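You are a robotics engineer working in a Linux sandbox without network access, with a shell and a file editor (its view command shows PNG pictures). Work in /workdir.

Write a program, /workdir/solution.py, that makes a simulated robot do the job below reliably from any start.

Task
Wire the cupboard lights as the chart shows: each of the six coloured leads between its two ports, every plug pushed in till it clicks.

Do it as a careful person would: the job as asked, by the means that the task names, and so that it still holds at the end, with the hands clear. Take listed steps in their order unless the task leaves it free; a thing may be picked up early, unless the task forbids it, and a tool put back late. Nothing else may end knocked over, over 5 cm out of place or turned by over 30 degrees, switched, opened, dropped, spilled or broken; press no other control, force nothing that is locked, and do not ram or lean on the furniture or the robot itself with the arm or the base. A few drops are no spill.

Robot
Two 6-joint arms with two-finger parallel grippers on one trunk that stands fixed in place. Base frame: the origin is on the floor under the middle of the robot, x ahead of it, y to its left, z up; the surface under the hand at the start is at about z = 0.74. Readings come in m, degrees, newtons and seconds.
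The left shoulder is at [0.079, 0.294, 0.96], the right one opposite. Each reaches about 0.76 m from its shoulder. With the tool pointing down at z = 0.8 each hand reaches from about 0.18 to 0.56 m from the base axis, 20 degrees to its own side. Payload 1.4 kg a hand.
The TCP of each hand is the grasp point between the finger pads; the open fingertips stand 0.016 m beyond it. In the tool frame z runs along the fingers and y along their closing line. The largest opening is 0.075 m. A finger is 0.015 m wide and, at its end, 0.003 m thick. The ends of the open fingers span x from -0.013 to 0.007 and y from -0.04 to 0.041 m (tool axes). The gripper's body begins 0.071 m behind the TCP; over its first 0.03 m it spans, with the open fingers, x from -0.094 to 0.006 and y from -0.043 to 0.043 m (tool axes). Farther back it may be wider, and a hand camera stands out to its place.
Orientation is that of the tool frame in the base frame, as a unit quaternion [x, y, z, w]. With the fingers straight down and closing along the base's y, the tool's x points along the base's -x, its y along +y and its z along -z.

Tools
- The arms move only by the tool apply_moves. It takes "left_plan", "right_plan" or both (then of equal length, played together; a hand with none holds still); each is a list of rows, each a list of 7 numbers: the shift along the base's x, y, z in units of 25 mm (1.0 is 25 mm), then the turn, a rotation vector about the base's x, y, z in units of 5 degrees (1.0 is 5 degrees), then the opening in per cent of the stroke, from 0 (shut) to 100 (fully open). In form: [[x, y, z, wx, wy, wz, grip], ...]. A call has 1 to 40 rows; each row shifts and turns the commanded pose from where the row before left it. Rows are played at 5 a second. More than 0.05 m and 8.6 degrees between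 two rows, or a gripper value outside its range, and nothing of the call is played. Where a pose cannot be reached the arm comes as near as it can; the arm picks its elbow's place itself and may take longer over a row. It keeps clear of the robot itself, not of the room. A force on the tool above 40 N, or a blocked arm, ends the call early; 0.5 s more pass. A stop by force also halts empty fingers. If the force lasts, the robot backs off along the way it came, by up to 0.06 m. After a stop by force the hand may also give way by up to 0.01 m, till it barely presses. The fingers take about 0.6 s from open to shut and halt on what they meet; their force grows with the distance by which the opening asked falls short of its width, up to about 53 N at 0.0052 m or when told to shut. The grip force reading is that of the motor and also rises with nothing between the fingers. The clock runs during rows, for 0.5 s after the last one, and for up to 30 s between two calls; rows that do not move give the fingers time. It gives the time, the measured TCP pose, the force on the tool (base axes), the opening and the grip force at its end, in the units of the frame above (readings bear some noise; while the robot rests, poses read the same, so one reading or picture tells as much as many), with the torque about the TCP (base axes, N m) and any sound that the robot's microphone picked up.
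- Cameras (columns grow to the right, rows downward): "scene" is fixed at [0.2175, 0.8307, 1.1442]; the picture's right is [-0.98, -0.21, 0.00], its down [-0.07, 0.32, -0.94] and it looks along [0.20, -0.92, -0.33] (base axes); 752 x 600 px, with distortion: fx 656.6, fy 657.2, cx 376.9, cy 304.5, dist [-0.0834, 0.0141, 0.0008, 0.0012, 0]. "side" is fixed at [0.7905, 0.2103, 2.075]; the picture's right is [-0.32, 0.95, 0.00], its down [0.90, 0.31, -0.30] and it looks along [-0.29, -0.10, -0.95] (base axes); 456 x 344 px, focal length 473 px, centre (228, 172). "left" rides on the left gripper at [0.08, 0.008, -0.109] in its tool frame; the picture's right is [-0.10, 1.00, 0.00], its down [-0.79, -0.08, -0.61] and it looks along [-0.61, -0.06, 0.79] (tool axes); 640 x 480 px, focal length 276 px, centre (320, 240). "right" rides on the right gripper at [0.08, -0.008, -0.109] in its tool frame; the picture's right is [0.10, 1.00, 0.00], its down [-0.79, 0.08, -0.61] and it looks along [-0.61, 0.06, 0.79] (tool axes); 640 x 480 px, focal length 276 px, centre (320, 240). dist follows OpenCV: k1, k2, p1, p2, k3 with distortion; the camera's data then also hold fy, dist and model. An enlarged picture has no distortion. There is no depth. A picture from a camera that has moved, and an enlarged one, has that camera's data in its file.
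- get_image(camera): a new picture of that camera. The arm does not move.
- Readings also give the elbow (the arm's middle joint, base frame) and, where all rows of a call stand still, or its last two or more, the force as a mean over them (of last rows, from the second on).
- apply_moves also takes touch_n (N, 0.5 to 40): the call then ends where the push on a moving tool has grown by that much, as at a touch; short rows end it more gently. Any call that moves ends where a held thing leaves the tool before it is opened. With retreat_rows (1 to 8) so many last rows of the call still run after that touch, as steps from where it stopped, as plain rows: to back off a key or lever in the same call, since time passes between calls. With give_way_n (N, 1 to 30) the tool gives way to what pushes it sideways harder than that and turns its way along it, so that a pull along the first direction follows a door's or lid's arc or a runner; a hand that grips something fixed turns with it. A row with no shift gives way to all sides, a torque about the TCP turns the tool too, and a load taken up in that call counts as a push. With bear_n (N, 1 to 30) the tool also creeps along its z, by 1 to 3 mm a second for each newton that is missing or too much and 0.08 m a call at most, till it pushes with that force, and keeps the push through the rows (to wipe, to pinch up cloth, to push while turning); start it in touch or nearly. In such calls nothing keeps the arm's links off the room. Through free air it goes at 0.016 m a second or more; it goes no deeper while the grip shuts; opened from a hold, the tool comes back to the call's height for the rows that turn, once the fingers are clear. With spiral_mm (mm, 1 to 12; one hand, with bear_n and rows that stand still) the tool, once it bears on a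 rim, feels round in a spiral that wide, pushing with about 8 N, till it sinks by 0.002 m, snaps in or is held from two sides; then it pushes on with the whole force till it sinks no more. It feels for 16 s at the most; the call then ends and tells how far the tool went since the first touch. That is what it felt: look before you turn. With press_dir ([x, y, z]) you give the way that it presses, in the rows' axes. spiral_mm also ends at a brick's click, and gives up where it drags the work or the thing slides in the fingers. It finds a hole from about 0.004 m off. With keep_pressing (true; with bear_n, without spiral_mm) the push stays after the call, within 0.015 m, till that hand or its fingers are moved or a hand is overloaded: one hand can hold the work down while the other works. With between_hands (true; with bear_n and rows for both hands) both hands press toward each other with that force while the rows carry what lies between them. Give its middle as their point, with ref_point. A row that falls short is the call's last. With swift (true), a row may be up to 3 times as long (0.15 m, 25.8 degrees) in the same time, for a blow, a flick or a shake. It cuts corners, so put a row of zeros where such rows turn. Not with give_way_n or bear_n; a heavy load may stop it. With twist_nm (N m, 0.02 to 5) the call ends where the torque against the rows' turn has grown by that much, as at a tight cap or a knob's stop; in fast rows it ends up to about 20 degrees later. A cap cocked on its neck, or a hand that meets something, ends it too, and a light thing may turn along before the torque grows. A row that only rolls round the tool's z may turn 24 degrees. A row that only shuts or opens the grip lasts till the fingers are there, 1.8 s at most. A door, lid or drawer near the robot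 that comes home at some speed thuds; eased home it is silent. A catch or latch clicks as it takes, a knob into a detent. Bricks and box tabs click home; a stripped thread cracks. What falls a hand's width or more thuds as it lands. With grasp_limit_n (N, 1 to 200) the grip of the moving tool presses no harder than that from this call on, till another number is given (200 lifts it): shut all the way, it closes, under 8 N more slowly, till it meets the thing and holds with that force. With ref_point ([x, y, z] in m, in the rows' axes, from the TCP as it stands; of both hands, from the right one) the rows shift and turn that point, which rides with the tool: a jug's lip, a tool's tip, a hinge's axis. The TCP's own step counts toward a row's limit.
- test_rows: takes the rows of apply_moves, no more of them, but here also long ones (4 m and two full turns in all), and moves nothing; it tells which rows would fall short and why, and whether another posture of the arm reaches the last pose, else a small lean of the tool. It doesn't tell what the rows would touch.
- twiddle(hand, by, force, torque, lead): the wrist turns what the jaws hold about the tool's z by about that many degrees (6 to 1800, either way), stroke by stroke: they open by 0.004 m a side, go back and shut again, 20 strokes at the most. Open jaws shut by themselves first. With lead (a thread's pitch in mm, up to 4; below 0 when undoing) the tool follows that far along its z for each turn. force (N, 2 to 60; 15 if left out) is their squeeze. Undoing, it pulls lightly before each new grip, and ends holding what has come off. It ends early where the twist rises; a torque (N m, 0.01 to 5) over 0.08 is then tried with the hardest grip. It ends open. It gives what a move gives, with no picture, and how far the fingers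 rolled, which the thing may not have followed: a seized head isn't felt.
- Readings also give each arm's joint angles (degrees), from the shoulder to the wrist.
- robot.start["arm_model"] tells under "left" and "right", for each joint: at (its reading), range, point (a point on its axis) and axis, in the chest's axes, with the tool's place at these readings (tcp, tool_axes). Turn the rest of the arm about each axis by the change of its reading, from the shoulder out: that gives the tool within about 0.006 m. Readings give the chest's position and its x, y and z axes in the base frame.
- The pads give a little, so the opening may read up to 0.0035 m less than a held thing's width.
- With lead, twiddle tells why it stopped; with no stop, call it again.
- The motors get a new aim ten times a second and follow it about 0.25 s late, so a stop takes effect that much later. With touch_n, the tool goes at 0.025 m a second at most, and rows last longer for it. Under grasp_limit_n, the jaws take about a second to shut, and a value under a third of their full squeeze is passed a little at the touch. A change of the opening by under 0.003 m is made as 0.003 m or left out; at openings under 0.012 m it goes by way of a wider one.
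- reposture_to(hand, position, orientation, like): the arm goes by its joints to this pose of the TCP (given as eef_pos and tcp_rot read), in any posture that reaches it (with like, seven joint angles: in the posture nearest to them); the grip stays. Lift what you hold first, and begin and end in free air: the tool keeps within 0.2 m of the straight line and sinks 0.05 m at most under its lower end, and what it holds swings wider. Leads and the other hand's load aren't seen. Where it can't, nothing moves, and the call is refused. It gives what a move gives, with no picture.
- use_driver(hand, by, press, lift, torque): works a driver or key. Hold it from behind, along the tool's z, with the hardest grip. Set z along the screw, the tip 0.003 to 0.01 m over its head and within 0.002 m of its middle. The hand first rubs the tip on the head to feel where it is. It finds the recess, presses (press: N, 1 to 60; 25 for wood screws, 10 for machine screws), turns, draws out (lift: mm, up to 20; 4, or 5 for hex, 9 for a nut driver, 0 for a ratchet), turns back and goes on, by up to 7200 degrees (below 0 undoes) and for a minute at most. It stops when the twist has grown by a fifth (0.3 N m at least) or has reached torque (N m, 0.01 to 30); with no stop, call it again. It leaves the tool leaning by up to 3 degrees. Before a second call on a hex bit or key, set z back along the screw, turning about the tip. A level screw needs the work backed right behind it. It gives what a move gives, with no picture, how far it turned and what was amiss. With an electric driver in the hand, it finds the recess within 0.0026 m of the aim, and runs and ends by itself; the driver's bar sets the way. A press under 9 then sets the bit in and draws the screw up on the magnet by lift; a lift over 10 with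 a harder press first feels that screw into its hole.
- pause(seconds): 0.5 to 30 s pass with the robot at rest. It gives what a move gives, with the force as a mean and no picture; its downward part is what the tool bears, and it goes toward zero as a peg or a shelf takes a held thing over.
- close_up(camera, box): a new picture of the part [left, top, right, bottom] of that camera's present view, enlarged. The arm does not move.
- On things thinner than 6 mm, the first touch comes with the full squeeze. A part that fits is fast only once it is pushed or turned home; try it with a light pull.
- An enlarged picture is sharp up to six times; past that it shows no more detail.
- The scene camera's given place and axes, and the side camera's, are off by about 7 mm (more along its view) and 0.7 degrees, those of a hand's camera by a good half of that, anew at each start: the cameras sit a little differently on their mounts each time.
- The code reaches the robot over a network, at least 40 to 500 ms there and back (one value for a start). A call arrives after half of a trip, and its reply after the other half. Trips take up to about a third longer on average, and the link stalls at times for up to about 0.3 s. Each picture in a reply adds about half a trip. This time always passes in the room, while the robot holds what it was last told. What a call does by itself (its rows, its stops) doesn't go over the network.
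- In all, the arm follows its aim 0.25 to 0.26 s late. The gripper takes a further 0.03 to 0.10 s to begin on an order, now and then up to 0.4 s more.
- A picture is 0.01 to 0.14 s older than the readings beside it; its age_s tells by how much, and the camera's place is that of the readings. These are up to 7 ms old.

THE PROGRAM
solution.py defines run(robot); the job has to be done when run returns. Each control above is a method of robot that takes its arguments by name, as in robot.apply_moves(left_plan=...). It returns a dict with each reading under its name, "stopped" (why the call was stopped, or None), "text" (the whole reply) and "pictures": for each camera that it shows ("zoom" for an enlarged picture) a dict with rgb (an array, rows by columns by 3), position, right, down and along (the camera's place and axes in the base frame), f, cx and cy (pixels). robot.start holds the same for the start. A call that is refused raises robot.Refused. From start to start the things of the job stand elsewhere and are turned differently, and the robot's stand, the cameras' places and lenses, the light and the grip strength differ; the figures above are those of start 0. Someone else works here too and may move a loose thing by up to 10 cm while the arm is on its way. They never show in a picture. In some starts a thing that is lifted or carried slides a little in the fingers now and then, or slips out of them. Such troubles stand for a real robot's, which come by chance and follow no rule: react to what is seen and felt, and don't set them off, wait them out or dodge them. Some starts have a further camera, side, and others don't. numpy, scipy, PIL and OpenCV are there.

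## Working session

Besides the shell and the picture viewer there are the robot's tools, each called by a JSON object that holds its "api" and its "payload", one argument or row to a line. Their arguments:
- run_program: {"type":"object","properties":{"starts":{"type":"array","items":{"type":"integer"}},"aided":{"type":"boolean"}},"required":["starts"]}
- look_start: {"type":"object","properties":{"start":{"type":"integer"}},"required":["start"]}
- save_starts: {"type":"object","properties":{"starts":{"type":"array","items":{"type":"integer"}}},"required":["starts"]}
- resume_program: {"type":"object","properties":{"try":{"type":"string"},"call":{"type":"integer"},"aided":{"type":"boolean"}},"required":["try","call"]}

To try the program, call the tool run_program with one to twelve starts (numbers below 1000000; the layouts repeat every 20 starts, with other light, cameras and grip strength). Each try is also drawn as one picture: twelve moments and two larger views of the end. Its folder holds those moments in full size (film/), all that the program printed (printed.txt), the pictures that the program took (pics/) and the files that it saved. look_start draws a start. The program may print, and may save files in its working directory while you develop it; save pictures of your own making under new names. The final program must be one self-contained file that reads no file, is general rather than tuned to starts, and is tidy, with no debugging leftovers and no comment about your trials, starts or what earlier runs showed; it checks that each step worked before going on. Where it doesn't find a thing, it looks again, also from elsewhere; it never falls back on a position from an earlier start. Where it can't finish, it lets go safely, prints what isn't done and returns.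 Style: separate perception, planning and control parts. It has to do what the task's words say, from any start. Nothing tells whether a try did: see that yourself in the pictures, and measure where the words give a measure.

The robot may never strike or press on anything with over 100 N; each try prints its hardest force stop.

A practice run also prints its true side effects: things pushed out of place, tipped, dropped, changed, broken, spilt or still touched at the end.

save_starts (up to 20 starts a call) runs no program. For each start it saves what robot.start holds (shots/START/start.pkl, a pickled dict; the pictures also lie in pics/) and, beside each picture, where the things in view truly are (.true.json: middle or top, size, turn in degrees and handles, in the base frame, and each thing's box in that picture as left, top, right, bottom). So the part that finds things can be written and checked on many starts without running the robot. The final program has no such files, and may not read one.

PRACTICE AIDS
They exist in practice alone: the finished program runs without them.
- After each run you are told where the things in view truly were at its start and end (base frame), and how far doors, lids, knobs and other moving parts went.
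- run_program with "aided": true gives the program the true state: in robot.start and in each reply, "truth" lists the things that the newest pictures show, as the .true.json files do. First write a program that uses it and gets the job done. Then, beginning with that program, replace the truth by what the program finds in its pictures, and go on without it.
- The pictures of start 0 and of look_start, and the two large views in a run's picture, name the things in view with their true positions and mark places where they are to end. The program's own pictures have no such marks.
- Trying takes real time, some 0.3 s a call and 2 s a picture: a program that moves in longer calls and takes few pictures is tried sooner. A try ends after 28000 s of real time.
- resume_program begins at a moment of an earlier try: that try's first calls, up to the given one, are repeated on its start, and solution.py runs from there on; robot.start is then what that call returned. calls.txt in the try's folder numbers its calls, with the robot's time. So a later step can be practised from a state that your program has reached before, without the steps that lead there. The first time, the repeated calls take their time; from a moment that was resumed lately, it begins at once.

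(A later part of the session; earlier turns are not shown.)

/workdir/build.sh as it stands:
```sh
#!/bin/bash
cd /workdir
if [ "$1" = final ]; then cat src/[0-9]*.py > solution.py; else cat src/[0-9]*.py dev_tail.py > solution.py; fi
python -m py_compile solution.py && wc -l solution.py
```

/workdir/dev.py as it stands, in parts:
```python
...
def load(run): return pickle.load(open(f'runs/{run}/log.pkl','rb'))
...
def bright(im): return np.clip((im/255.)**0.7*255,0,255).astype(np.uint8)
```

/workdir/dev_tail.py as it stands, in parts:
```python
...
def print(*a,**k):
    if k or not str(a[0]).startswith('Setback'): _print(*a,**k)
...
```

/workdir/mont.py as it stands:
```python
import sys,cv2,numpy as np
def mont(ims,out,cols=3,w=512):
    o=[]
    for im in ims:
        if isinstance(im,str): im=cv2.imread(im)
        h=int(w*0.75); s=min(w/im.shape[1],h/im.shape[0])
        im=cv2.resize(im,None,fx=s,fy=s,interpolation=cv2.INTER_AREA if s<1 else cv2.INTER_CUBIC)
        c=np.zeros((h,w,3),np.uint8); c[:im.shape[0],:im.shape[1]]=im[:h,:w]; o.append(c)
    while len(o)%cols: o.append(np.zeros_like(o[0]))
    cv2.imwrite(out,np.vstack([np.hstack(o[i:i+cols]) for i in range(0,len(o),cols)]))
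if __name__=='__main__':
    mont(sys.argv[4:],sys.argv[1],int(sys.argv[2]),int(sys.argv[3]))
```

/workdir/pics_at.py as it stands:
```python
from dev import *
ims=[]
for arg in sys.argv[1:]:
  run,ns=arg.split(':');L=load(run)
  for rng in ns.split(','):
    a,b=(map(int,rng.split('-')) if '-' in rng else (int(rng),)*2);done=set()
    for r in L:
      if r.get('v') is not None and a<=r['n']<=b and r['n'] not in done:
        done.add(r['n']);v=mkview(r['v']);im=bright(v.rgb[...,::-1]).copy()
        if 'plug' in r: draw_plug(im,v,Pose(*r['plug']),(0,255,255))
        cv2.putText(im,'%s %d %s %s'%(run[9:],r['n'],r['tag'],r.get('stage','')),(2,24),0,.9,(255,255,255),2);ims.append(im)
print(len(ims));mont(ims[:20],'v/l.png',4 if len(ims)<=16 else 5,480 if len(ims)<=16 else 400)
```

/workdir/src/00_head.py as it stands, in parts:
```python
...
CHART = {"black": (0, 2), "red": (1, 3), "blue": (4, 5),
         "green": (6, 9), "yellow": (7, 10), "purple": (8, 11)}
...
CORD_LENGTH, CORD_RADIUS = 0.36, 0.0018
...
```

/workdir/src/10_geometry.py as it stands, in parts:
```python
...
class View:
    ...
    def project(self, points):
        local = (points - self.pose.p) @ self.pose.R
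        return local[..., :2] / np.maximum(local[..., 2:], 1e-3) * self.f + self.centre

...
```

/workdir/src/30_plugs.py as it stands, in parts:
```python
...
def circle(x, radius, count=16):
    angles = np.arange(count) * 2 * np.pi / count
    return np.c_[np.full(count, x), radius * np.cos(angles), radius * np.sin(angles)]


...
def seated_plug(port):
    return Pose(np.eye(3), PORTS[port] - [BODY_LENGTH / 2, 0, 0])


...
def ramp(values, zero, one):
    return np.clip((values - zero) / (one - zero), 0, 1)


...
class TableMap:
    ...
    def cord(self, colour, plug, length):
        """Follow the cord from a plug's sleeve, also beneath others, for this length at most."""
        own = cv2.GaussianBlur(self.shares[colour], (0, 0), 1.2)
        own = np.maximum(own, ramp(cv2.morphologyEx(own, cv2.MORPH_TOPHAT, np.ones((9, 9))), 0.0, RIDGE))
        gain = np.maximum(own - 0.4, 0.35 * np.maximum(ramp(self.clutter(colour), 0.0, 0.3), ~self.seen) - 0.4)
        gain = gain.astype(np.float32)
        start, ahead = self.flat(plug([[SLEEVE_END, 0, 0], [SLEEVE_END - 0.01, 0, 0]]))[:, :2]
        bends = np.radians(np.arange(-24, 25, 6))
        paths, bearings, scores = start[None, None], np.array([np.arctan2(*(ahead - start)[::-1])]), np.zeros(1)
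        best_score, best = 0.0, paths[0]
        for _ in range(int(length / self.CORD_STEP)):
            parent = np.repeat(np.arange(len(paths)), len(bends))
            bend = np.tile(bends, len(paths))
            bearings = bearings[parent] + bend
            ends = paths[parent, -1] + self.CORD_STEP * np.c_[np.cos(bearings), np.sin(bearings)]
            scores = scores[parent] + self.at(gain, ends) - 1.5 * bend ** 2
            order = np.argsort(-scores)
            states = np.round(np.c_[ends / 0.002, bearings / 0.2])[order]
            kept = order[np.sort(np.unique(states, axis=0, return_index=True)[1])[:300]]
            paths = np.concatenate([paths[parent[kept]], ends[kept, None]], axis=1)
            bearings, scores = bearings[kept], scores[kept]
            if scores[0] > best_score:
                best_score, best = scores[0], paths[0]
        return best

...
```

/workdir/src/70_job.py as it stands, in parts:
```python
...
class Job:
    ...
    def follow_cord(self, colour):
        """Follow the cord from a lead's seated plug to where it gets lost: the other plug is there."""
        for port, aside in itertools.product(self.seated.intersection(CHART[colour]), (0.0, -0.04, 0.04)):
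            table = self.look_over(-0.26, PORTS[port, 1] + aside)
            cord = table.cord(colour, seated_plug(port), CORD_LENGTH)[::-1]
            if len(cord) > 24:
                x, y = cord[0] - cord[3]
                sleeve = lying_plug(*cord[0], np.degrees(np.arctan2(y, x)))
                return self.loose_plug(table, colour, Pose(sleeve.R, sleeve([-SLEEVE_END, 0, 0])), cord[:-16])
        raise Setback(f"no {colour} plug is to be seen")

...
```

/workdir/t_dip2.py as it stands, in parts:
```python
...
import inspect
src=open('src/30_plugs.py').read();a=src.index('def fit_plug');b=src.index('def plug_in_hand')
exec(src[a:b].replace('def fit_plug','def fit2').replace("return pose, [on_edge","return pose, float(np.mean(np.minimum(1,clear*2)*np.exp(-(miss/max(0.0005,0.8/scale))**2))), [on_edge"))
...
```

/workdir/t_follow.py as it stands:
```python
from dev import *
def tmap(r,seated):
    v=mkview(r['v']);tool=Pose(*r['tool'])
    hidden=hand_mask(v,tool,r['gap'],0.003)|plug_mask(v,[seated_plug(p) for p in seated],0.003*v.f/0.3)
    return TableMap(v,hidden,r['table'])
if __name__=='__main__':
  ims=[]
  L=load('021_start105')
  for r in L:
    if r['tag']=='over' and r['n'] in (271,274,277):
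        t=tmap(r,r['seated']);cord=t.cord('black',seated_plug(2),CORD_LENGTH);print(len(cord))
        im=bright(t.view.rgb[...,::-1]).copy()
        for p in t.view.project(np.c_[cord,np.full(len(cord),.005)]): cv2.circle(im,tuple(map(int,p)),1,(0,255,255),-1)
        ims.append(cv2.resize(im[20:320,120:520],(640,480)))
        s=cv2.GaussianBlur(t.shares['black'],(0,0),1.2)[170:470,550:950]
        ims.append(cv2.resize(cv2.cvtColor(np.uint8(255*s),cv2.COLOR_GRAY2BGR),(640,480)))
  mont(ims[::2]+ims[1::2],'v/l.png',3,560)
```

```bash
cd /workdir && python - <<'E'
import pickle,numpy as np
res=pickle.load(open('v/fol.pkl','rb'))
for c in ('black','red','blue','green','yellow','purple'):
    a=np.array([r[3] for r in res if r[0]==c]);print(c,'len',np.percentile(a[:,0,0],[10,50,90]),np.percentile(a[:,2,0],[10,50,90]),'dist',(np.percentile(a[:,0,1],[10,50,90])*1e3).round(),(np.percentile(a[:,2,1],[10,50,90])*1e3).round())
E
cat > t_f3.py <<'E'
import dev
from dev import *
from t_follow import tmap
res=pickle.load(open('v/fol.pkl','rb'));ims=[];dev.RIDGE=0.35
for c,run,n,row in res[3::22]:
    r=[r for r in load(run) if r['tag']=='over' and r['n']==n][0];s=[p for p in CHART[c] if p in r['seated']][0]
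    t=tmap(r,r['seated']);cord=t.cord(c,seated_plug(s),CORD_LENGTH);im=bright(t.view.rgb[...,::-1]).copy()
    for p in t.view.project(np.c_[cord,np.full(len(cord),.005)]): cv2.circle(im,tuple(map(int,p)),2,(255,255,0),-1)
    ims.append(im[:330].copy())
mont(ims[:12],'v/l.png',3,600)
E
python t_f3.py
```

```text
black len [ 1. 39. 71.] [34. 73. 73.] dist [ 58. 147. 200.] [ 40.  50. 200.]
red len [73. 73. 73.] [73. 73. 73.] dist [41. 43. 50.] [41. 43. 49.]
blue len [37. 73. 73.] [39.8 73.  73. ] dist [ 38.  44. 165.] [ 36.  42. 165.]
green len [36.2 73.  73. ] [37.2 73.  73. ] dist [ 44.  50. 174.] [ 42.  50. 176.]
yellow len [71.4 73.  73. ] [72. 73. 73.] dist [37. 45. 58.] [37. 44. 57.]
purple len [73. 73. 73.] [73. 73. 73.] dist [38. 48. 52.] [33. 48. 50.]
```

View /workdir/v/l.png

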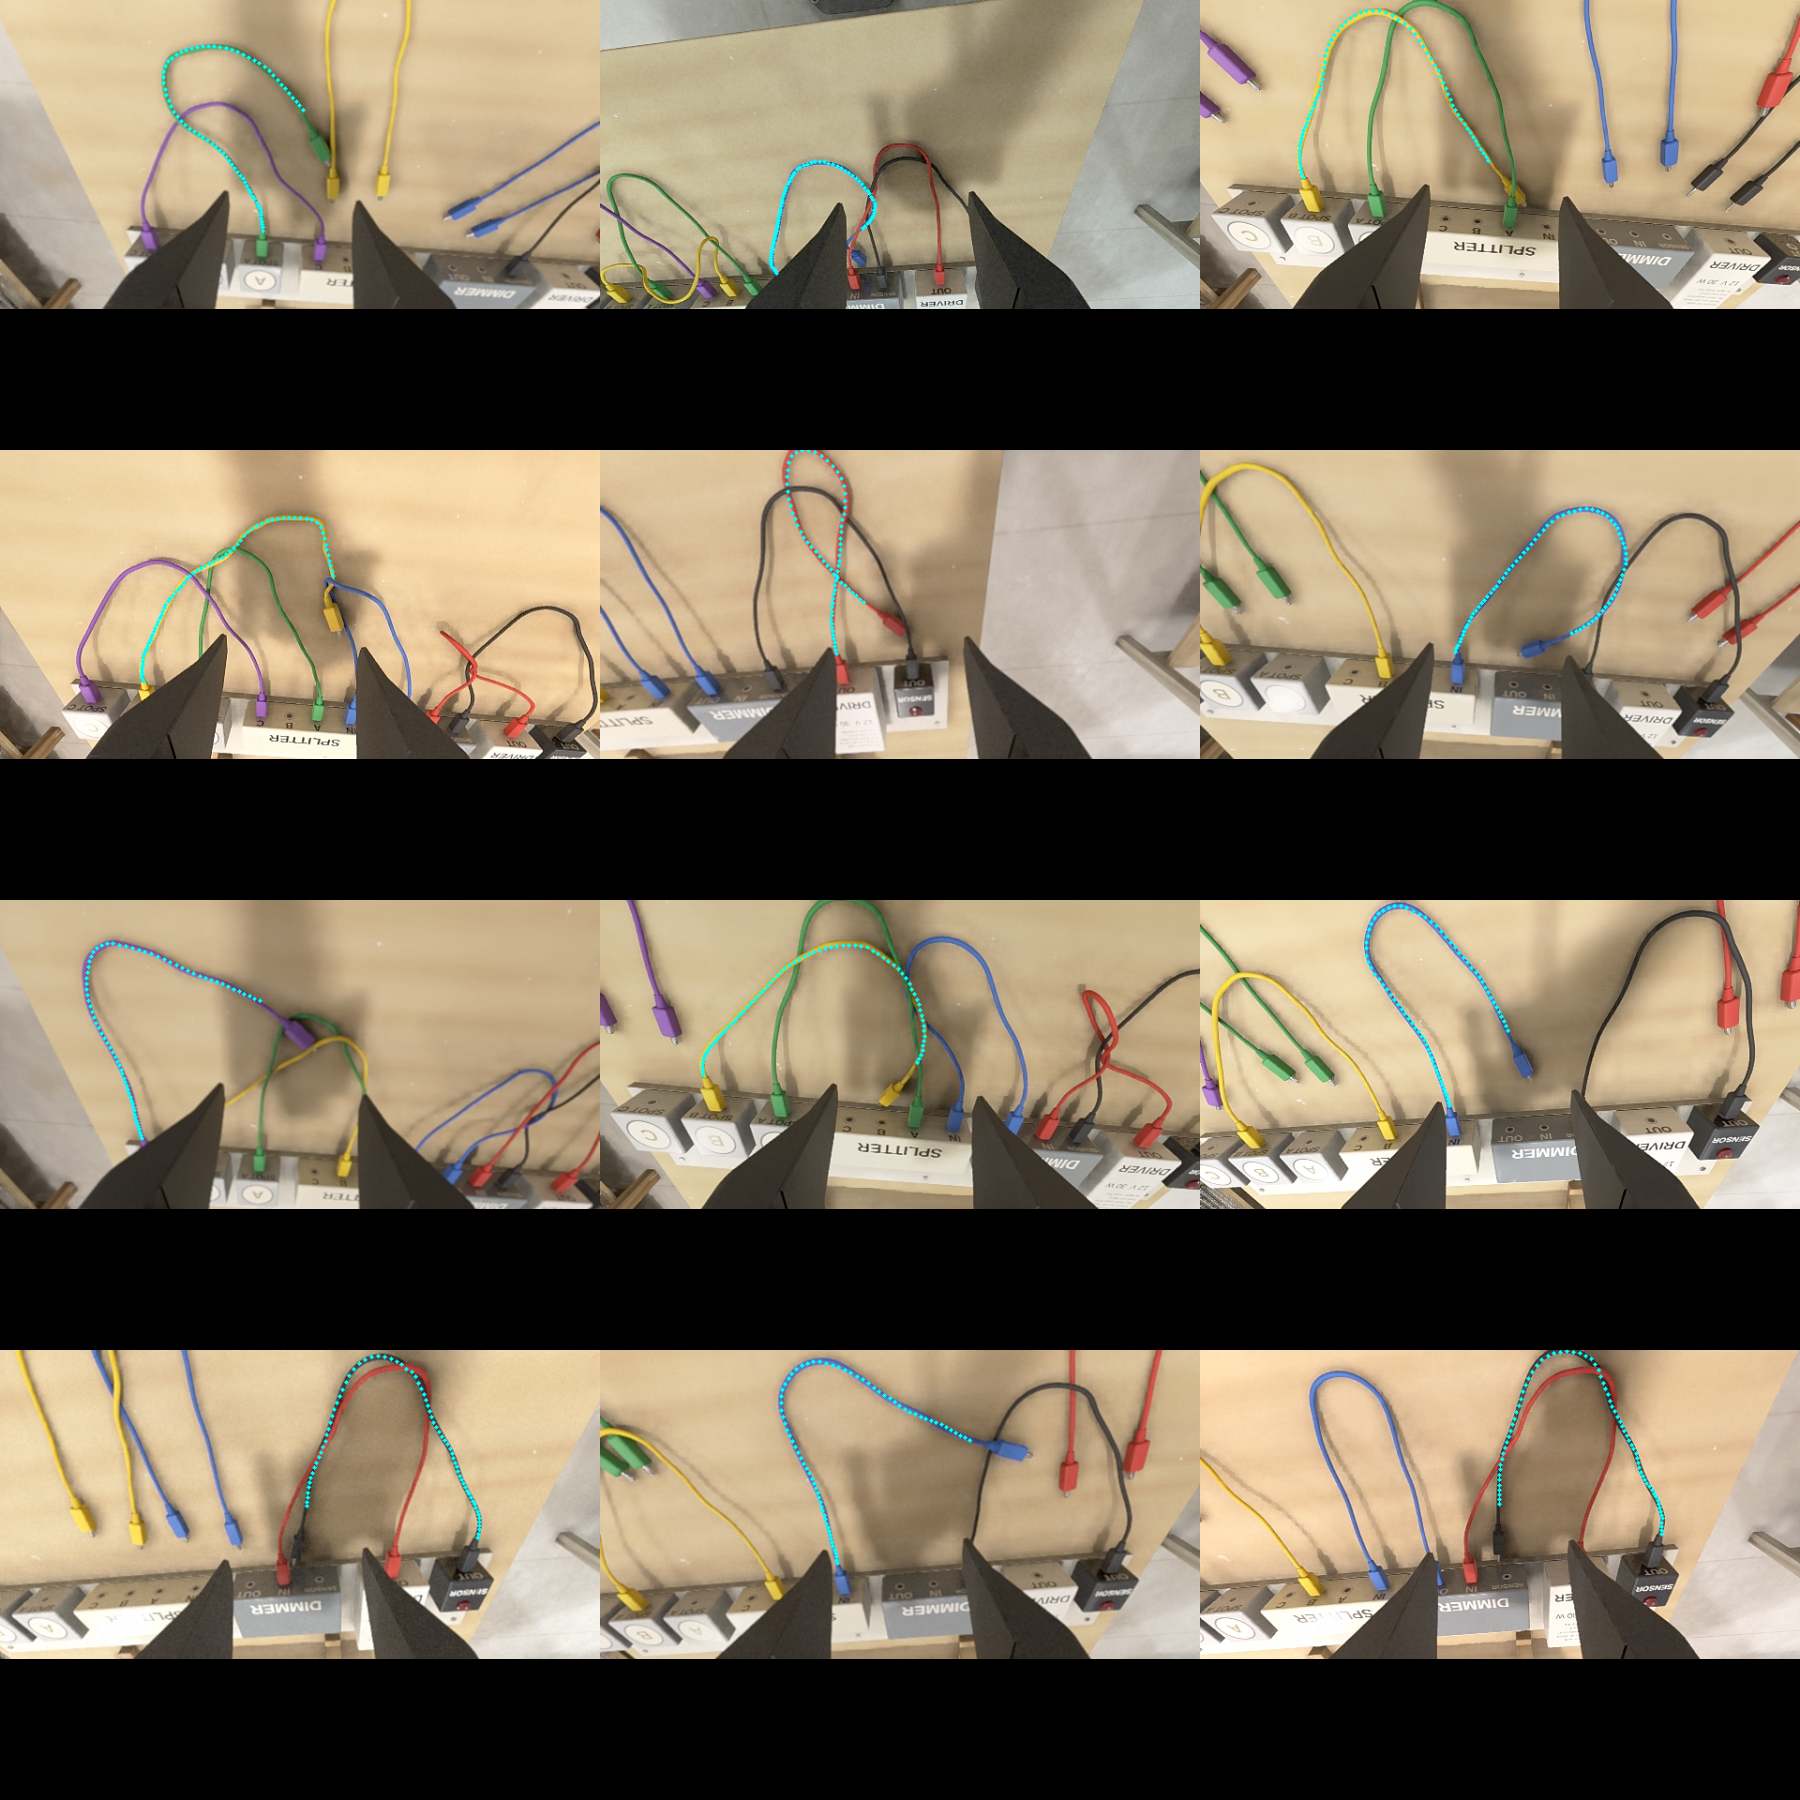

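```bash
cd /workdir && python - <<'E'
def sub(f,a,b):
    s=open(f).read();assert s.count(a)==1,(f,a,s.count(a));open(f,'w').write(s.replace(a,b)) 
sub('src/30_plugs.py','''        own = np.maximum(own, ramp(cv2.morphologyEx(own, cv2.MORPH_TOPHAT, np.ones((9, 9))), 0.0, RIDGE))
''','''        ridges = cv2.morphologyEx(own, cv2.MORPH_TOPHAT, np.ones((9, 9)))       # a far cord shows but faintly
        own = np.maximum(own, ramp(ridges, 0.0, 0.35))
''')
sub('src/70_job.py','''table.cord(colour, seated_plug(port), CORD_LENGTH)[::-1]''','''table.cord(colour, seated_plug(port), 1.05 * CORD_LENGTH)[::-1]     # raised, it looks longer''')
E
./build.sh; awk 'length>120{print FILENAME": "FNR": "length}' src/[0-9]*.py
```

```text
1867 solution.py
```

{"api": "run_program", "payload": {
  "starts": [202,203,204,207,208,210,212,213,214,215,216,218]
}}

```text
start 202: the program ran to its end; ended at 1068 s after 561 calls; force stops 0; side effects: none; picture: runs/022_start202/film.png
truly, at the start (base frame, m): red lead middle [0.257, 0.316, 0.743]; red plug middle [0.371, 0.319, 0.746], turned -104.0 degrees; red plug middle [0.356, 0.261, 0.746], turned -104.0 degrees; black lead middle [0.304, 0.141, 0.743]; black plug middle [0.419, 0.156, 0.746], turned -98.0 degrees; black plug middle [0.411, 0.096, 0.746], turned -98.0 degrees; blue lead middle [0.297, 0.038, 0.743]; blue plug middle [0.411, 0.042, 0.746], turned -104.0 degrees; blue plug middle [0.397, -0.016, 0.746], turned -104.0 degrees; yellow lead middle [0.312, -0.115, 0.743]; yellow plug middle [0.414, -0.063, 0.746], turned -78.0 degrees; yellow plug middle [0.426, -0.122, 0.746], turned -78.0 degrees; green lead middle [0.241, -0.234, 0.743]; green plug middle [0.334, -0.168, 0.746], turned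 -70.0 degrees; green plug middle [0.355, -0.224, 0.746], turned -70.0 degrees; purple lead middle [0.283, -0.364, 0.743]
truly, at the end (base frame, m): red lead middle [0.4, 0.118, 0.767]; red plug middle [0.476, 0.204, 0.776], turned -88.0 degrees; red plug middle [0.476, 0.085, 0.776], turned -135.0 degrees; black lead middle [0.373, 0.206, 0.758]; black plug middle [0.478, 0.285, 0.776], turned -90.0 degrees; black plug middle [0.478, 0.125, 0.776], turned -90.0 degrees; blue lead middle [0.368, 0.013, 0.76]; blue plug middle [0.476, 0.045, 0.776], turned -90.0 degrees; blue plug middle [0.476, -0.02, 0.777], turned -90.0 degrees; yellow lead middle [0.383, -0.172, 0.762]; yellow plug middle [0.475, -0.099, 0.775], turned -92.0 degrees; yellow plug middle [0.475, -0.276, 0.775], turned -89.0 degrees; green lead middle [0.372, -0.148, 0.758]; green plug middle [0.474, -0.065, 0.776], turned -87.0 degrees; green plug middle [0.476, -0.208, 0.776], turned -90.0 degrees; purple lead middle [0.378, -0.241, 0.759]
All twelve plugs have clicked into their ports.

start 203: the program ran to its end; ended at 974 s after 435 calls; force stops 0; side effects: none; picture: runs/022_start203/film.png
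truly, at the start (base frame, m): red lead middle [0.341, 0.22, 0.743]; red plug middle [0.452, 0.25, 0.746], turned -90.0 degrees; red plug middle [0.451, 0.19, 0.746], turned -90.0 degrees; black lead middle [0.332, 0.135, 0.743]; black plug middle [0.448, 0.148, 0.746], turned -99.0 degrees; black plug middle [0.438, 0.088, 0.746], turned -99.0 degrees; blue lead middle [0.347, -0.025, 0.743]; blue plug middle [0.457, 0.004, 0.746], turned -91.0 degrees; blue plug middle [0.457, -0.056, 0.746], turned -91.0 degrees; yellow lead middle [0.35, -0.137, 0.743]; yellow plug middle [0.455, -0.094, 0.746], turned -83.0 degrees; yellow plug middle [0.462, -0.154, 0.746], turned -83.0 degrees; green lead middle [0.275, -0.257, 0.743]; green plug middle [0.383, -0.223, 0.746], turned -88.0 degrees; green plug middle [0.386, -0.283, 0.746], turned -88.0 degrees; purple lead middle [0.318, -0.45, 0.743]
truly, at the end (base frame, m): red lead middle [0.422, 0.11, 0.76]; red plug middle [0.526, 0.155, 0.776], turned -90.0 degrees; red plug middle [0.526, 0.035, 0.776], turned -91.0 degrees; black lead middle [0.424, 0.141, 0.759]; black plug middle [0.528, 0.235, 0.776], turned -89.0 degrees; black plug middle [0.528, 0.075, 0.776], turned -90.0 degrees; blue lead middle [0.418, -0.039, 0.758]; blue plug middle [0.526, -0.005, 0.775], turned -90.0 degrees; blue plug middle [0.526, -0.07, 0.776], turned -90.0 degrees; yellow lead middle [0.424, -0.234, 0.759]; yellow plug middle [0.526, -0.15, 0.776], turned -90.0 degrees; yellow plug middle [0.525, -0.326, 0.776], turned -91.0 degrees; green lead middle [0.426, -0.2, 0.757]; green plug middle [0.525, -0.115, 0.776], turned -88.0 degrees; green plug middle [0.526, -0.258, 0.776], turned -90.0 degrees; purple lead middle [0.429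, -0.29, 0.76]
All twelve plugs have clicked into their ports.

start 204: the program ran to its end; ended at 982 s after 396 calls; force stops 0; side effects: none; picture: runs/022_start204/film.png
truly, at the start (base frame, m): red lead middle [0.322, 0.227, 0.744]; red plug middle [0.423, 0.28, 0.746], turned -77.0 degrees; red plug middle [0.436, 0.222, 0.747], turned -79.0 degrees; black lead middle [0.328, 0.176, 0.744]; black plug middle [0.443, 0.149, 0.746], turned -117.0 degrees; black plug middle [0.412, 0.097, 0.746], turned -118.0 degrees; blue lead middle [0.325, -0.046, 0.743]; blue plug middle [0.41, 0.031, 0.746], turned -63.0 degrees; blue plug middle [0.436, -0.023, 0.746], turned -65.0 degrees; yellow lead middle [0.257, -0.154, 0.743]; yellow plug middle [0.369, -0.136, 0.746], turned -94.0 degrees; yellow plug middle [0.365, -0.183, 0.746], turned -93.0 degrees; green lead middle [0.297, -0.232, 0.743]; green plug middle [0.41, -0.243, 0.746], turned -111.0 degrees; green plug middle [0.389, -0.299, 0.746], turned -111.0 degrees; purple lead middle [0.256, -0.373, 0.743]
truly, at the end (base frame, m): red lead middle [0.372, 0.112, 0.76]; red plug middle [0.475, 0.155, 0.776], turned -90.0 degrees; red plug middle [0.476, 0.035, 0.776], turned -91.0 degrees; black lead middle [0.374, 0.142, 0.759]; black plug middle [0.478, 0.235, 0.776], turned -89.0 degrees; black plug middle [0.478, 0.075, 0.776], turned -90.0 degrees; blue lead middle [0.368, -0.039, 0.759]; blue plug middle [0.476, -0.005, 0.776], turned -91.0 degrees; blue plug middle [0.476, -0.07, 0.776], turned -90.0 degrees; yellow lead middle [0.375, -0.226, 0.761]; yellow plug middle [0.476, -0.15, 0.776], turned -91.0 degrees; yellow plug middle [0.476, -0.326, 0.776],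 turned -91.0 degrees; green lead middle [0.373, -0.198, 0.76]; green plug middle [0.476, -0.114, 0.776], turned -89.0 degrees; green plug middle [0.476, -0.258, 0.776], turned -90.0 degrees; purple lead middle [0.378, -0.29, 0.763]
All twelve plugs have clicked into their ports.

start 207: the program ran to its end; ended at 874 s after 470 calls; force stops 0; side effects: none; picture: runs/022_start207/film.png
truly, at the start (base frame, m): red lead middle [0.323, 0.313, 0.743]; red plug middle [0.435, 0.294, 0.746], turned -115.0 degrees; red plug middle [0.41, 0.239, 0.746], turned -115.0 degrees; black lead middle [0.303, 0.158, 0.743]; black plug middle [0.418, 0.171, 0.746], turned -99.0 degrees; black plug middle [0.409, 0.112, 0.746], turned -99.0 degrees; blue lead middle [0.289, 0.007, 0.743]; blue plug middle [0.395, 0.05, 0.746], turned -83.0 degrees; blue plug middle [0.401, -0.009, 0.746], turned -83.0 degrees; yellow lead middle [0.308, -0.14, 0.746]; yellow plug middle [0.396, -0.074, 0.746], turned -63.0 degrees; yellow plug middle [0.424, -0.127, 0.746], turned -62.0 degrees; green lead middle [0.243, -0.158, 0.743]; green plug middle [0.356, -0.172, 0.746], turned -113.0 degrees; green plug middle [0.333, -0.228, 0.746], turned -113.0 degrees; purple lead middle [0.301, -0.258, 0.743]
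truly, at the end (base frame, m): red lead middle [0.375, 0.163, 0.757]; red plug middle [0.476, 0.205, 0.776], turned -90.0 degrees; red plug middle [0.475, 0.085, 0.775], turned -90.0 degrees; black lead middle [0.374, 0.197, 0.759]; black plug middle [0.478, 0.285, 0.776], turned -90.0 degrees; black plug middle [0.478, 0.125, 0.776], turned -90.0 degrees; blue lead middle [0.368, 0.011, 0.759]; blue plug middle [0.476, 0.045, 0.776], turned -90.0 degrees; blue plug middle [0.476, -0.02, 0.776], turned -90.0 degrees; yellow lead middle [0.378, -0.168, 0.76]; yellow plug middle [0.476, -0.1, 0.776], turned -90.0 degrees; yellow plug middle [0.475, -0.275, 0.775], turned -92.0 degrees; green lead middle [0.372, -0.144, 0.759]; green plug middle [0.476, -0.064, 0.776], turned -89.0 degrees; green plug middle [0.476, -0.208, 0.776], turned -90.0 degrees; purple lead middle [0.379, -0.242, 0.761]
All twelve plugs have clicked into their ports.

start 208: the program ran to its end; ended at 850 s after 418 calls; force stops 0; side effects: none; picture: runs/022_start208/film.png
truly, at the start (base frame, m): red lead middle [0.288, 0.278, 0.743]; red plug middle [0.401, 0.269, 0.746], turned -110.0 degrees; red plug middle [0.381, 0.213, 0.746], turned -110.0 degrees; black lead middle [0.314, 0.041, 0.743]; black plug middle [0.397, 0.1, 0.746], turned -51.0 degrees; black plug middle [0.435, 0.053, 0.746], turned -51.0 degrees; blue lead middle [0.274, -0.025, 0.743]; blue plug middle [0.384, 0.006, 0.746], turned -90.0 degrees; blue plug middle [0.384, -0.054, 0.746], turned -90.0 degrees; yellow lead middle [0.25, -0.179, 0.744]; yellow plug middle [0.345, -0.116, 0.746], turned -72.0 degrees; yellow plug middle [0.364, -0.173, 0.747], turned -72.0 degrees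; green lead middle [0.336, -0.182, 0.743]; green plug middle [0.447, -0.155, 0.746], turned -92.0 degrees; green plug middle [0.445, -0.215, 0.746], turned -92.0 degrees; purple lead middle [0.308, -0.404, 0.743]
truly, at the end (base frame, m): red lead middle [0.369, 0.097, 0.759]; red plug middle [0.475, 0.155, 0.777], turned -90.0 degrees; red plug middle [0.475, 0.035, 0.776], turned -90.0 degrees; black lead middle [0.376, 0.171, 0.759]; black plug middle [0.478, 0.235, 0.776], turned -90.0 degrees; black plug middle [0.478, 0.075, 0.776], turned -90.0 degrees; blue lead middle [0.367, -0.039, 0.759]; blue plug middle [0.476, -0.005, 0.776], turned -90.0 degrees; blue plug middle [0.475, -0.07, 0.776], turned -90.0 degrees; yellow lead middle [0.374, -0.238, 0.758]; yellow plug middle [0.476, -0.15, 0.775], turned -90.0 degrees; yellow plug middle [0.476, -0.326, 0.776], turned -91.0 degrees; green lead middle [0.372, -0.192, 0.758]; green plug middle [0.476, -0.114, 0.776], turned -89.0 degrees; green plug middle [0.476, -0.258, 0.776], turned -90.0 degrees; purple lead middle [0.378, -0.29, 0.761]
All twelve plugs have clicked into their ports.

start 210: the program ran to its end; ended at 1074 s after 441 calls; force stops 0; side effects: none; picture: runs/022_start210/film.png
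truly, at the start (base frame, m): red lead middle [0.249, 0.357, 0.743]; red plug middle [0.363, 0.351, 0.746], turned -108.0 degrees; red plug middle [0.344, 0.294, 0.746], turned -108.0 degrees; black lead middle [0.295, 0.156, 0.743]; black plug middle [0.381, 0.236, 0.746], turned -60.0 degrees; black plug middle [0.407, 0.183, 0.746], turned -62.0 degrees; blue lead middle [0.321, 0.066, 0.743]; blue plug middle [0.419, 0.126, 0.746], turned -73.0 degrees; blue plug middle [0.434, 0.07, 0.746], turned -73.0 degrees; yellow lead middle [0.24, -0.079, 0.745]; yellow plug middle [0.319, 0.004, 0.746], turned -58.0 degrees; yellow plug middle [0.35, -0.047, 0.746], turned -59.0 degrees; green lead middle [0.245, -0.138, 0.743]; green plug middle [0.357, -0.119, 0.746], turned -95.0 degrees; green plug middle [0.351, -0.179, 0.746], turned -95.0 degrees; purple lead middle [0.338, -0.293, 0.743]
truly, at the end (base frame, m): red lead middle [0.369, 0.195, 0.759]; red plug middle [0.476, 0.255, 0.776], turned -90.0 degrees; red plug middle [0.476, 0.135, 0.776], turned -90.0 degrees; black lead middle [0.373, 0.254, 0.759]; black plug middle [0.478, 0.335, 0.776], turned -90.0 degrees; black plug middle [0.478, 0.175, 0.776], turned -90.0 degrees; blue lead middle [0.367, 0.065, 0.758]; blue plug middle [0.475, 0.095, 0.775], turned -90.0 degrees; blue plug middle [0.476, 0.03, 0.776], turned -90.0 degrees; yellow lead middle [0.375, -0.128, 0.759]; yellow plug middle [0.475, -0.05, 0.775], turned -90.0 degrees; yellow plug middle [0.475, -0.226, 0.776], turned -91.0 degrees; green lead middle [0.374, -0.103, 0.757]; green plug middle [0.476, -0.014, 0.776], turned -89.0 degrees; green plug middle [0.476, -0.158, 0.775], turned -90.0 degrees; purple lead middle [0.379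, -0.194, 0.758]
All twelve plugs have clicked into their ports.

start 212: the program ran to its end; ended at 1222 s after 610 calls; force stops 0; side effects: none; picture: runs/022_start212/film.png
truly, at the start (base frame, m): red lead middle [0.364, 0.238, 0.743]; red plug middle [0.461, 0.299, 0.746], turned -73.0 degrees; red plug middle [0.478, 0.241, 0.746], turned -73.0 degrees; black lead middle [0.34, 0.127, 0.744]; black plug middle [0.448, 0.181, 0.746], turned -77.0 degrees; black plug middle [0.45, 0.125, 0.747], turned -74.0 degrees; blue lead middle [0.373, 0.061, 0.744]; blue plug middle [0.477, 0.079, 0.746], turned -101.0 degrees; blue plug middle [0.488, 0.018, 0.746], turned -98.0 degrees; yellow lead middle [0.337, -0.121, 0.743]; yellow plug middle [0.44, -0.074, 0.746], turned -80.0 degrees; yellow plug middle [0.45, -0.133, 0.746], turned -80.0 degrees; green lead middle [0.263, -0.139, 0.744]; green plug middle [0.375, -0.163, 0.746], turned -117.0 degrees; green plug middle [0.345, -0.216, 0.747], turned -118.0 degrees; purple lead middle [0.329, -0.262, 0.743]
truly, at the end (base frame, m): red lead middle [0.421, 0.16, 0.758]; red plug middle [0.526, 0.205, 0.776], turned -90.0 degrees; red plug middle [0.525, 0.086, 0.776], turned -92.0 degrees; black lead middle [0.424, 0.204, 0.759]; black plug middle [0.528, 0.285, 0.776], turned -90.0 degrees; black plug middle [0.528, 0.125, 0.776], turned -90.0 degrees; blue lead middle [0.425, 0.045, 0.757]; blue plug middle [0.525, 0.046, 0.776], turned -94.0 degrees; blue plug middle [0.526, -0.019, 0.776], turned -92.0 degrees; yellow lead middle [0.442, -0.23, 0.766]; yellow plug middle [0.524, -0.101, 0.776], turned -88.0 degrees; yellow plug middle [0.525, -0.276, 0.776], turned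 -90.0 degrees; green lead middle [0.421, -0.136, 0.759]; green plug middle [0.526, -0.064, 0.776], turned -90.0 degrees; green plug middle [0.526, -0.208, 0.776], turned -91.0 degrees; purple lead middle [0.432, -0.253, 0.758]
All twelve plugs have clicked into their ports.

start 213: the program ran to its end; ended at 871 s after 435 calls; force stops 0; side effects: none; picture: runs/022_start213/film.png
truly, at the start (base frame, m): red lead middle [0.294, 0.243, 0.743]; red plug middle [0.395, 0.296, 0.746], turned -78.0 degrees; red plug middle [0.408, 0.237, 0.746], turned -78.0 degrees; black lead middle [0.327, 0.112, 0.744]; black plug middle [0.423, 0.172, 0.746], turned -70.0 degrees; black plug middle [0.44, 0.134, 0.746], turned -67.0 degrees; blue lead middle [0.338, 0.053, 0.744]; blue plug middle [0.456, 0.052, 0.746], turned -100.0 degrees; blue plug middle [0.433, -0.002, 0.746], turned -104.0 degrees; yellow lead middle [0.324, -0.029, 0.743]; yellow plug middle [0.436, -0.051, 0.746], turned -116.0 degrees; yellow plug middle [0.409, -0.105, 0.746], turned -116.0 degrees; green lead middle [0.339, -0.251, 0.745]; green plug middle [0.422, -0.159, 0.746], turned -52.0 degrees; green plug middle [0.439, -0.222, 0.746], turned -52.0 degrees; purple lead middle [0.286, -0.259, 0.744]
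truly, at the end (base frame, m): red lead middle [0.421, 0.158, 0.76]; red plug middle [0.526, 0.205, 0.776], turned -90.0 degrees; red plug middle [0.526, 0.085, 0.776], turned -90.0 degrees; black lead middle [0.432, 0.18, 0.761]; black plug middle [0.528, 0.285, 0.776], turned -89.0 degrees; black plug middle [0.528, 0.125, 0.776], turned -90.0 degrees; blue lead middle [0.431, 0.052, 0.762]; blue plug middle [0.525, 0.045, 0.775], turned -91.0 degrees; blue plug middle [0.526, -0.02, 0.776], turned -91.0 degrees; yellow lead middle [0.425, -0.178, 0.76]; yellow plug middle [0.525, -0.1, 0.775], turned -90.0 degrees; yellow plug middle [0.526, -0.276, 0.776], turned -91.0 degrees; green lead middle [0.423, -0.151, 0.759]; green plug middle [0.526, -0.064, 0.776], turned -89.0 degrees; green plug middle [0.526, -0.208, 0.776], turned -90.0 degrees; purple lead middle [0.428, -0.24, 0.763]
All twelve plugs have clicked into their ports.

start 214: the program ran to its end; ended at 873 s after 421 calls; force stops 0; side effects: none; picture: runs/022_start214/film.png
truly, at the start (base frame, m): red lead middle [0.315, 0.404, 0.743]; red plug middle [0.427, 0.428, 0.746], turned -93.0 degrees; red plug middle [0.423, 0.368, 0.746], turned -93.0 degrees; black lead middle [0.299, 0.243, 0.743]; black plug middle [0.408, 0.283, 0.746], turned -85.0 degrees; black plug middle [0.414, 0.223, 0.746], turned -85.0 degrees; blue lead middle [0.313, 0.154, 0.743]; blue plug middle [0.427, 0.156, 0.746], turned -104.0 degrees; blue plug middle [0.412, 0.098, 0.746], turned -104.0 degrees; yellow lead middle [0.297, 0.0, 0.743]; yellow plug middle [0.409, 0.013, 0.746], turned -98.0 degrees; yellow plug middle [0.402, -0.046, 0.746], turned -99.0 degrees; green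 lead middle [0.274, -0.076, 0.743]; green plug middle [0.386, -0.099, 0.746], turned -117.0 degrees; green plug middle [0.358, -0.152, 0.746], turned -118.0 degrees; purple lead middle [0.288, -0.264, 0.743]
truly, at the end (base frame, m): red lead middle [0.369, 0.25, 0.758]; red plug middle [0.476, 0.305, 0.776], turned -90.0 degrees; red plug middle [0.476, 0.185, 0.776], turned -91.0 degrees; black lead middle [0.373, 0.297, 0.759]; black plug middle [0.478, 0.385, 0.776], turned -90.0 degrees; black plug middle [0.477, 0.225, 0.776], turned -90.0 degrees; blue lead middle [0.368, 0.11, 0.759]; blue plug middle [0.476, 0.145, 0.776], turned -90.0 degrees; blue plug middle [0.476, 0.08, 0.776], turned -90.0 degrees; yellow lead middle [0.376, -0.074, 0.759]; yellow plug middle [0.474, 0.001, 0.775], turned -92.0 degrees; yellow plug middle [0.476, -0.176, 0.776], turned -91.0 degrees; green lead middle [0.373, -0.047, 0.759]; green plug middle [0.476, 0.036, 0.776], turned -89.0 degrees; green plug middle [0.476, -0.108, 0.776], turned -90.0 degrees; purple lead middle [0.379, -0.14, 0.762]
All twelve plugs have clicked into their ports.

start 215: the program ran to its end; ended at 875 s after 419 calls; force stops 0; side effects: none; picture: runs/022_start215/film.png
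truly, at the start (base frame, m): red lead middle [0.321, 0.253, 0.743]; red plug middle [0.408, 0.327, 0.746], turned -65.0 degrees; red plug middle [0.433, 0.272, 0.746], turned -65.0 degrees; black lead middle [0.271, 0.113, 0.743]; black plug middle [0.363, 0.183, 0.746], turned -68.0 degrees; black plug middle [0.386, 0.128, 0.746], turned -68.0 degrees; blue lead middle [0.323, 0.035, 0.743]; blue plug middle [0.435, 0.054, 0.746], turned -96.0 degrees; blue plug middle [0.429, -0.005, 0.746], turned -96.0 degrees; yellow lead middle [0.248, -0.067, 0.743]; yellow plug middle [0.358, -0.038, 0.746], turned -90.0 degrees; yellow plug middle [0.357, -0.098, 0.746], turned -90.0 degrees; green lead middle [0.287, -0.263, 0.743]; green plug middle [0.371, -0.186, 0.746], turned -63.0 degrees; green plug middle [0.399, -0.24, 0.746], turned -63.0 degrees; purple lead middle [0.285, -0.348, 0.743]
truly, at the end (base frame, m): red lead middle [0.369, 0.146, 0.759]; red plug middle [0.476, 0.205, 0.776], turned -90.0 degrees; red plug middle [0.476, 0.085, 0.776], turned -90.0 degrees; black lead middle [0.373, 0.204, 0.759]; black plug middle [0.478, 0.285, 0.776], turned -90.0 degrees; black plug middle [0.478, 0.125, 0.776], turned -90.0 degrees; blue lead middle [0.367, 0.011, 0.759]; blue plug middle [0.476, 0.045, 0.776], turned -90.0 degrees; blue plug middle [0.474, -0.02, 0.776], turned -90.0 degrees; yellow lead middle [0.374, -0.188, 0.759]; yellow plug middle [0.475, -0.1, 0.776], turned -90.0 degrees; yellow plug middle [0.476, -0.276, 0.776], turned -90.0 degrees; green lead middle [0.371, -0.144, 0.757]; green plug middle [0.474, -0.064, 0.776], turned -89.0 degrees; green plug middle [0.476, -0.208, 0.776], turned -90.0 degrees; purple lead middle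 [0.381, -0.252, 0.76]
All twelve plugs have clicked into their ports.

start 216: the program ran to its end; ended at 993 s after 504 calls; force stops 0; side effects: none; picture: runs/022_start216/film.png
truly, at the start (base frame, m): red lead middle [0.35, 0.264, 0.743]; red plug middle [0.462, 0.241, 0.746], turned -117.0 degrees; red plug middle [0.434, 0.188, 0.746], turned -117.0 degrees; black lead middle [0.343, 0.06, 0.744]; black plug middle [0.439, 0.125, 0.746], turned -66.0 degrees; black plug middle [0.453, 0.082, 0.746], turned -64.0 degrees; blue lead middle [0.348, -0.009, 0.744]; blue plug middle [0.456, -0.016, 0.746], turned -110.0 degrees; blue plug middle [0.455, -0.048, 0.746], turned -98.0 degrees; yellow lead middle [0.322, -0.197, 0.743]; yellow plug middle [0.408, -0.123, 0.746], turned -65.0 degrees; yellow plug middle [0.434, -0.177, 0.746], turned -65.0 degrees; green lead middle [0.358, -0.314, 0.743]; green plug middle [0.456, -0.255, 0.746], turned -74.0 degrees; green plug middle [0.472, -0.313, 0.746], turned -74.0 degrees; purple lead middle [0.243, -0.383, 0.741]
truly, at the end (base frame, m): red lead middle [0.419, 0.097, 0.76]; red plug middle [0.526, 0.155, 0.776], turned -90.0 degrees; red plug middle [0.526, 0.035, 0.776], turned -90.0 degrees; black lead middle [0.425, 0.146, 0.76]; black plug middle [0.528, 0.235, 0.776], turned -90.0 degrees; black plug middle [0.528, 0.075, 0.776], turned -90.0 degrees; blue lead middle [0.442, 0.011, 0.761]; blue plug middle [0.526, -0.005, 0.776], turned -90.0 degrees; blue plug middle [0.526, -0.07, 0.776], turned -91.0 degrees; yellow lead middle [0.426, -0.23, 0.76]; yellow plug middle [0.525, -0.15, 0.777], turned -90.0 degrees; yellow plug middle [0.526, -0.326, 0.776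], turned -91.0 degrees; green lead middle [0.425, -0.195, 0.76]; green plug middle [0.526, -0.114, 0.776], turned -89.0 degrees; green plug middle [0.526, -0.258, 0.776], turned -90.0 degrees; purple lead middle [0.429, -0.291, 0.759]
All twelve plugs have clicked into their ports.

start 218: the program ran to its end; ended at 828 s after 399 calls; force stops 0; side effects: none; picture: runs/022_start218/film.png
truly, at the start (base frame, m): red lead middle [0.27, 0.103, 0.743]; red plug middle [0.365, 0.166, 0.747], turned -72.0 degrees; red plug middle [0.384, 0.108, 0.746], turned -73.0 degrees; black lead middle [0.375, 0.158, 0.743]; black plug middle [0.491, 0.159, 0.746], turned -104.0 degrees; black plug middle [0.477, 0.101, 0.746], turned -107.0 degrees; blue lead middle [0.364, -0.03, 0.743]; blue plug middle [0.449, 0.045, 0.746], turned -64.0 degrees; blue plug middle [0.475, -0.009, 0.746], turned -64.0 degrees; yellow lead middle [0.374, -0.199, 0.743]; yellow plug middle [0.467, -0.132, 0.746], turned -70.0 degrees; yellow plug middle [0.488, -0.189, 0.746], turned -70.0 degrees; green lead middle [0.367, -0.298, 0.743]; green plug middle [0.469, -0.247, 0.746], turned -79.0 degrees; green plug middle [0.481, -0.306, 0.746], turned -79.0 degrees; purple lead middle [0.338, -0.455, 0.743]
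truly, at the end (base frame, m): red lead middle [0.419, 0.094, 0.759]; red plug middle [0.526, 0.155, 0.776], turned -90.0 degrees; red plug middle [0.526, 0.035, 0.776], turned -90.0 degrees; black lead middle [0.423, 0.156, 0.759]; black plug middle [0.528, 0.235, 0.776], turned -90.0 degrees; black plug middle [0.528, 0.075, 0.776], turned -90.0 degrees; blue lead middle [0.417, -0.039, 0.758]; blue plug middle [0.526, -0.005, 0.776], turned -90.0 degrees; blue plug middle [0.525, -0.07, 0.776], turned -90.0 degrees; yellow lead middle [0.425, -0.236, 0.759]; yellow plug middle [0.526, -0.15, 0.776], turned -90.0 degrees; yellow plug middle [0.526, -0.326, 0.776], turned -91.0 degrees; green lead middle [0.421, -0.187, 0.757]; green plug middle [0.525, -0.114, 0.775], turned -89.0 degrees; green plug middle [0.526, -0.258, 0.776], turned -90.0 degrees; purple lead middle [0.428, -0.29, 0.76]
All twelve plugs have clicked into their ports.
```

```bash
cd /workdir && python summ.py 022_ | grep -E "==|!!|\*|ANEW|CHECK|pull|regain|BYCORD" | cut -c1-220; for r in runs/022_*; do echo -n "$(grep -c DRAG $r/log.txt) "; done; N=$(grep -m1 -n "CHECK \[0, 1" runs/022_start202/log.txt | sed 's/.*:\[\([0-9]*\)\].*/\1/'); python pics_at.py 022_start202:550-561 022_start212:600-610
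```

```text
== 022_start202
   !! [444] SETBACK green the green plug does not go into SPOT A
[444] ANEW green 9
[446] CHECK [9] ({9}, set())
   !! [460] SETBACK green the fingers have met something on the way down
== 022_start203
== 022_start204
== 022_start207
   !! [261] SETBACK black the fingers have met something on the way down
   !! [266] SETBACK black the black plug can be neither taken nor dragged
   !! [269] SETBACK black the black plug can be neither taken nor dragged
   !! [272] SETBACK black the black plug can be neither taken nor dragged
   !! [275] SETBACK black the black plug can be neither taken nor dragged
   !! [383] SETBACK black the black plug can be neither taken nor dragged
   !! [386] SETBACK black the black plug can be neither taken nor dragged
   !! [389] SETBACK black the black plug can be neither taken nor dragged
   !! [392] SETBACK black the black plug can be neither taken nor dragged
   !! [395] SETBACK black the black plug can be neither taken nor dragged
   !! [398] SETBACK black the black plug can be neither taken nor dragged
   !! [401] SETBACK black the black plug can be neither taken nor dragged
   !! [404] SETBACK black the black plug can be neither taken nor dragged
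   !! [407] SETBACK black the black plug can be neither taken nor dragged
   !! [410] SETBACK black the black plug can be neither taken nor dragged
   !! [413] SETBACK black the black plug can be neither taken nor dragged
   !! [416] SETBACK black the black plug can be neither taken nor dragged
== 022_start208
[195] DRAG left red -29,39,49 cost 2.12 at [-96.3 -30.3 2.3] yaw 43 open 14.6 to [-164.4 -77.8 2.3] yaw 14 z0.3 gap0.0013 <gap 0.0013> <regain 42.3 True>
== 022_start210
[377] DRAG left red -119,-130,-39 cost 1.99 at [-167.2 -89.2 2.4] yaw -47 open 14.6 to [-152.6 -193.5 2.4] yaw -18 z2.5 gap0.0021 *STOP 
   !! [388] SETBACK red stopped in row 3 (left hand): the force on the tool changed by as much as was asked; the commanded pose now lies
 <regain 1.8 True>
== 022_start212
   !! [281] SETBACK black the fingers have missed the black lead
   !! [418] SETBACK purple the purple plug does not go into SPOT C
[418] ANEW purple 11
[420] CHECK [11] ({11}, set())
== 022_start213
   !! [205] SETBACK black the fingers have met something on the way down
== 022_start214
== 022_start215
== 022_start216
   !! [397] SETBACK yellow the fingers have missed the yellow lead
   !! [411] SETBACK yellow the fingers have missed the yellow lead
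   !! [426] SETBACK yellow the fingers have missed the yellow lead
   !! [440] SETBACK yellow the fingers have missed the yellow lead
   !! [455] SETBACK yellow the fingers have missed the yellow lead
== 022_start218
5 3 1 2 2 3 9 3 2 2 8 1 8
```

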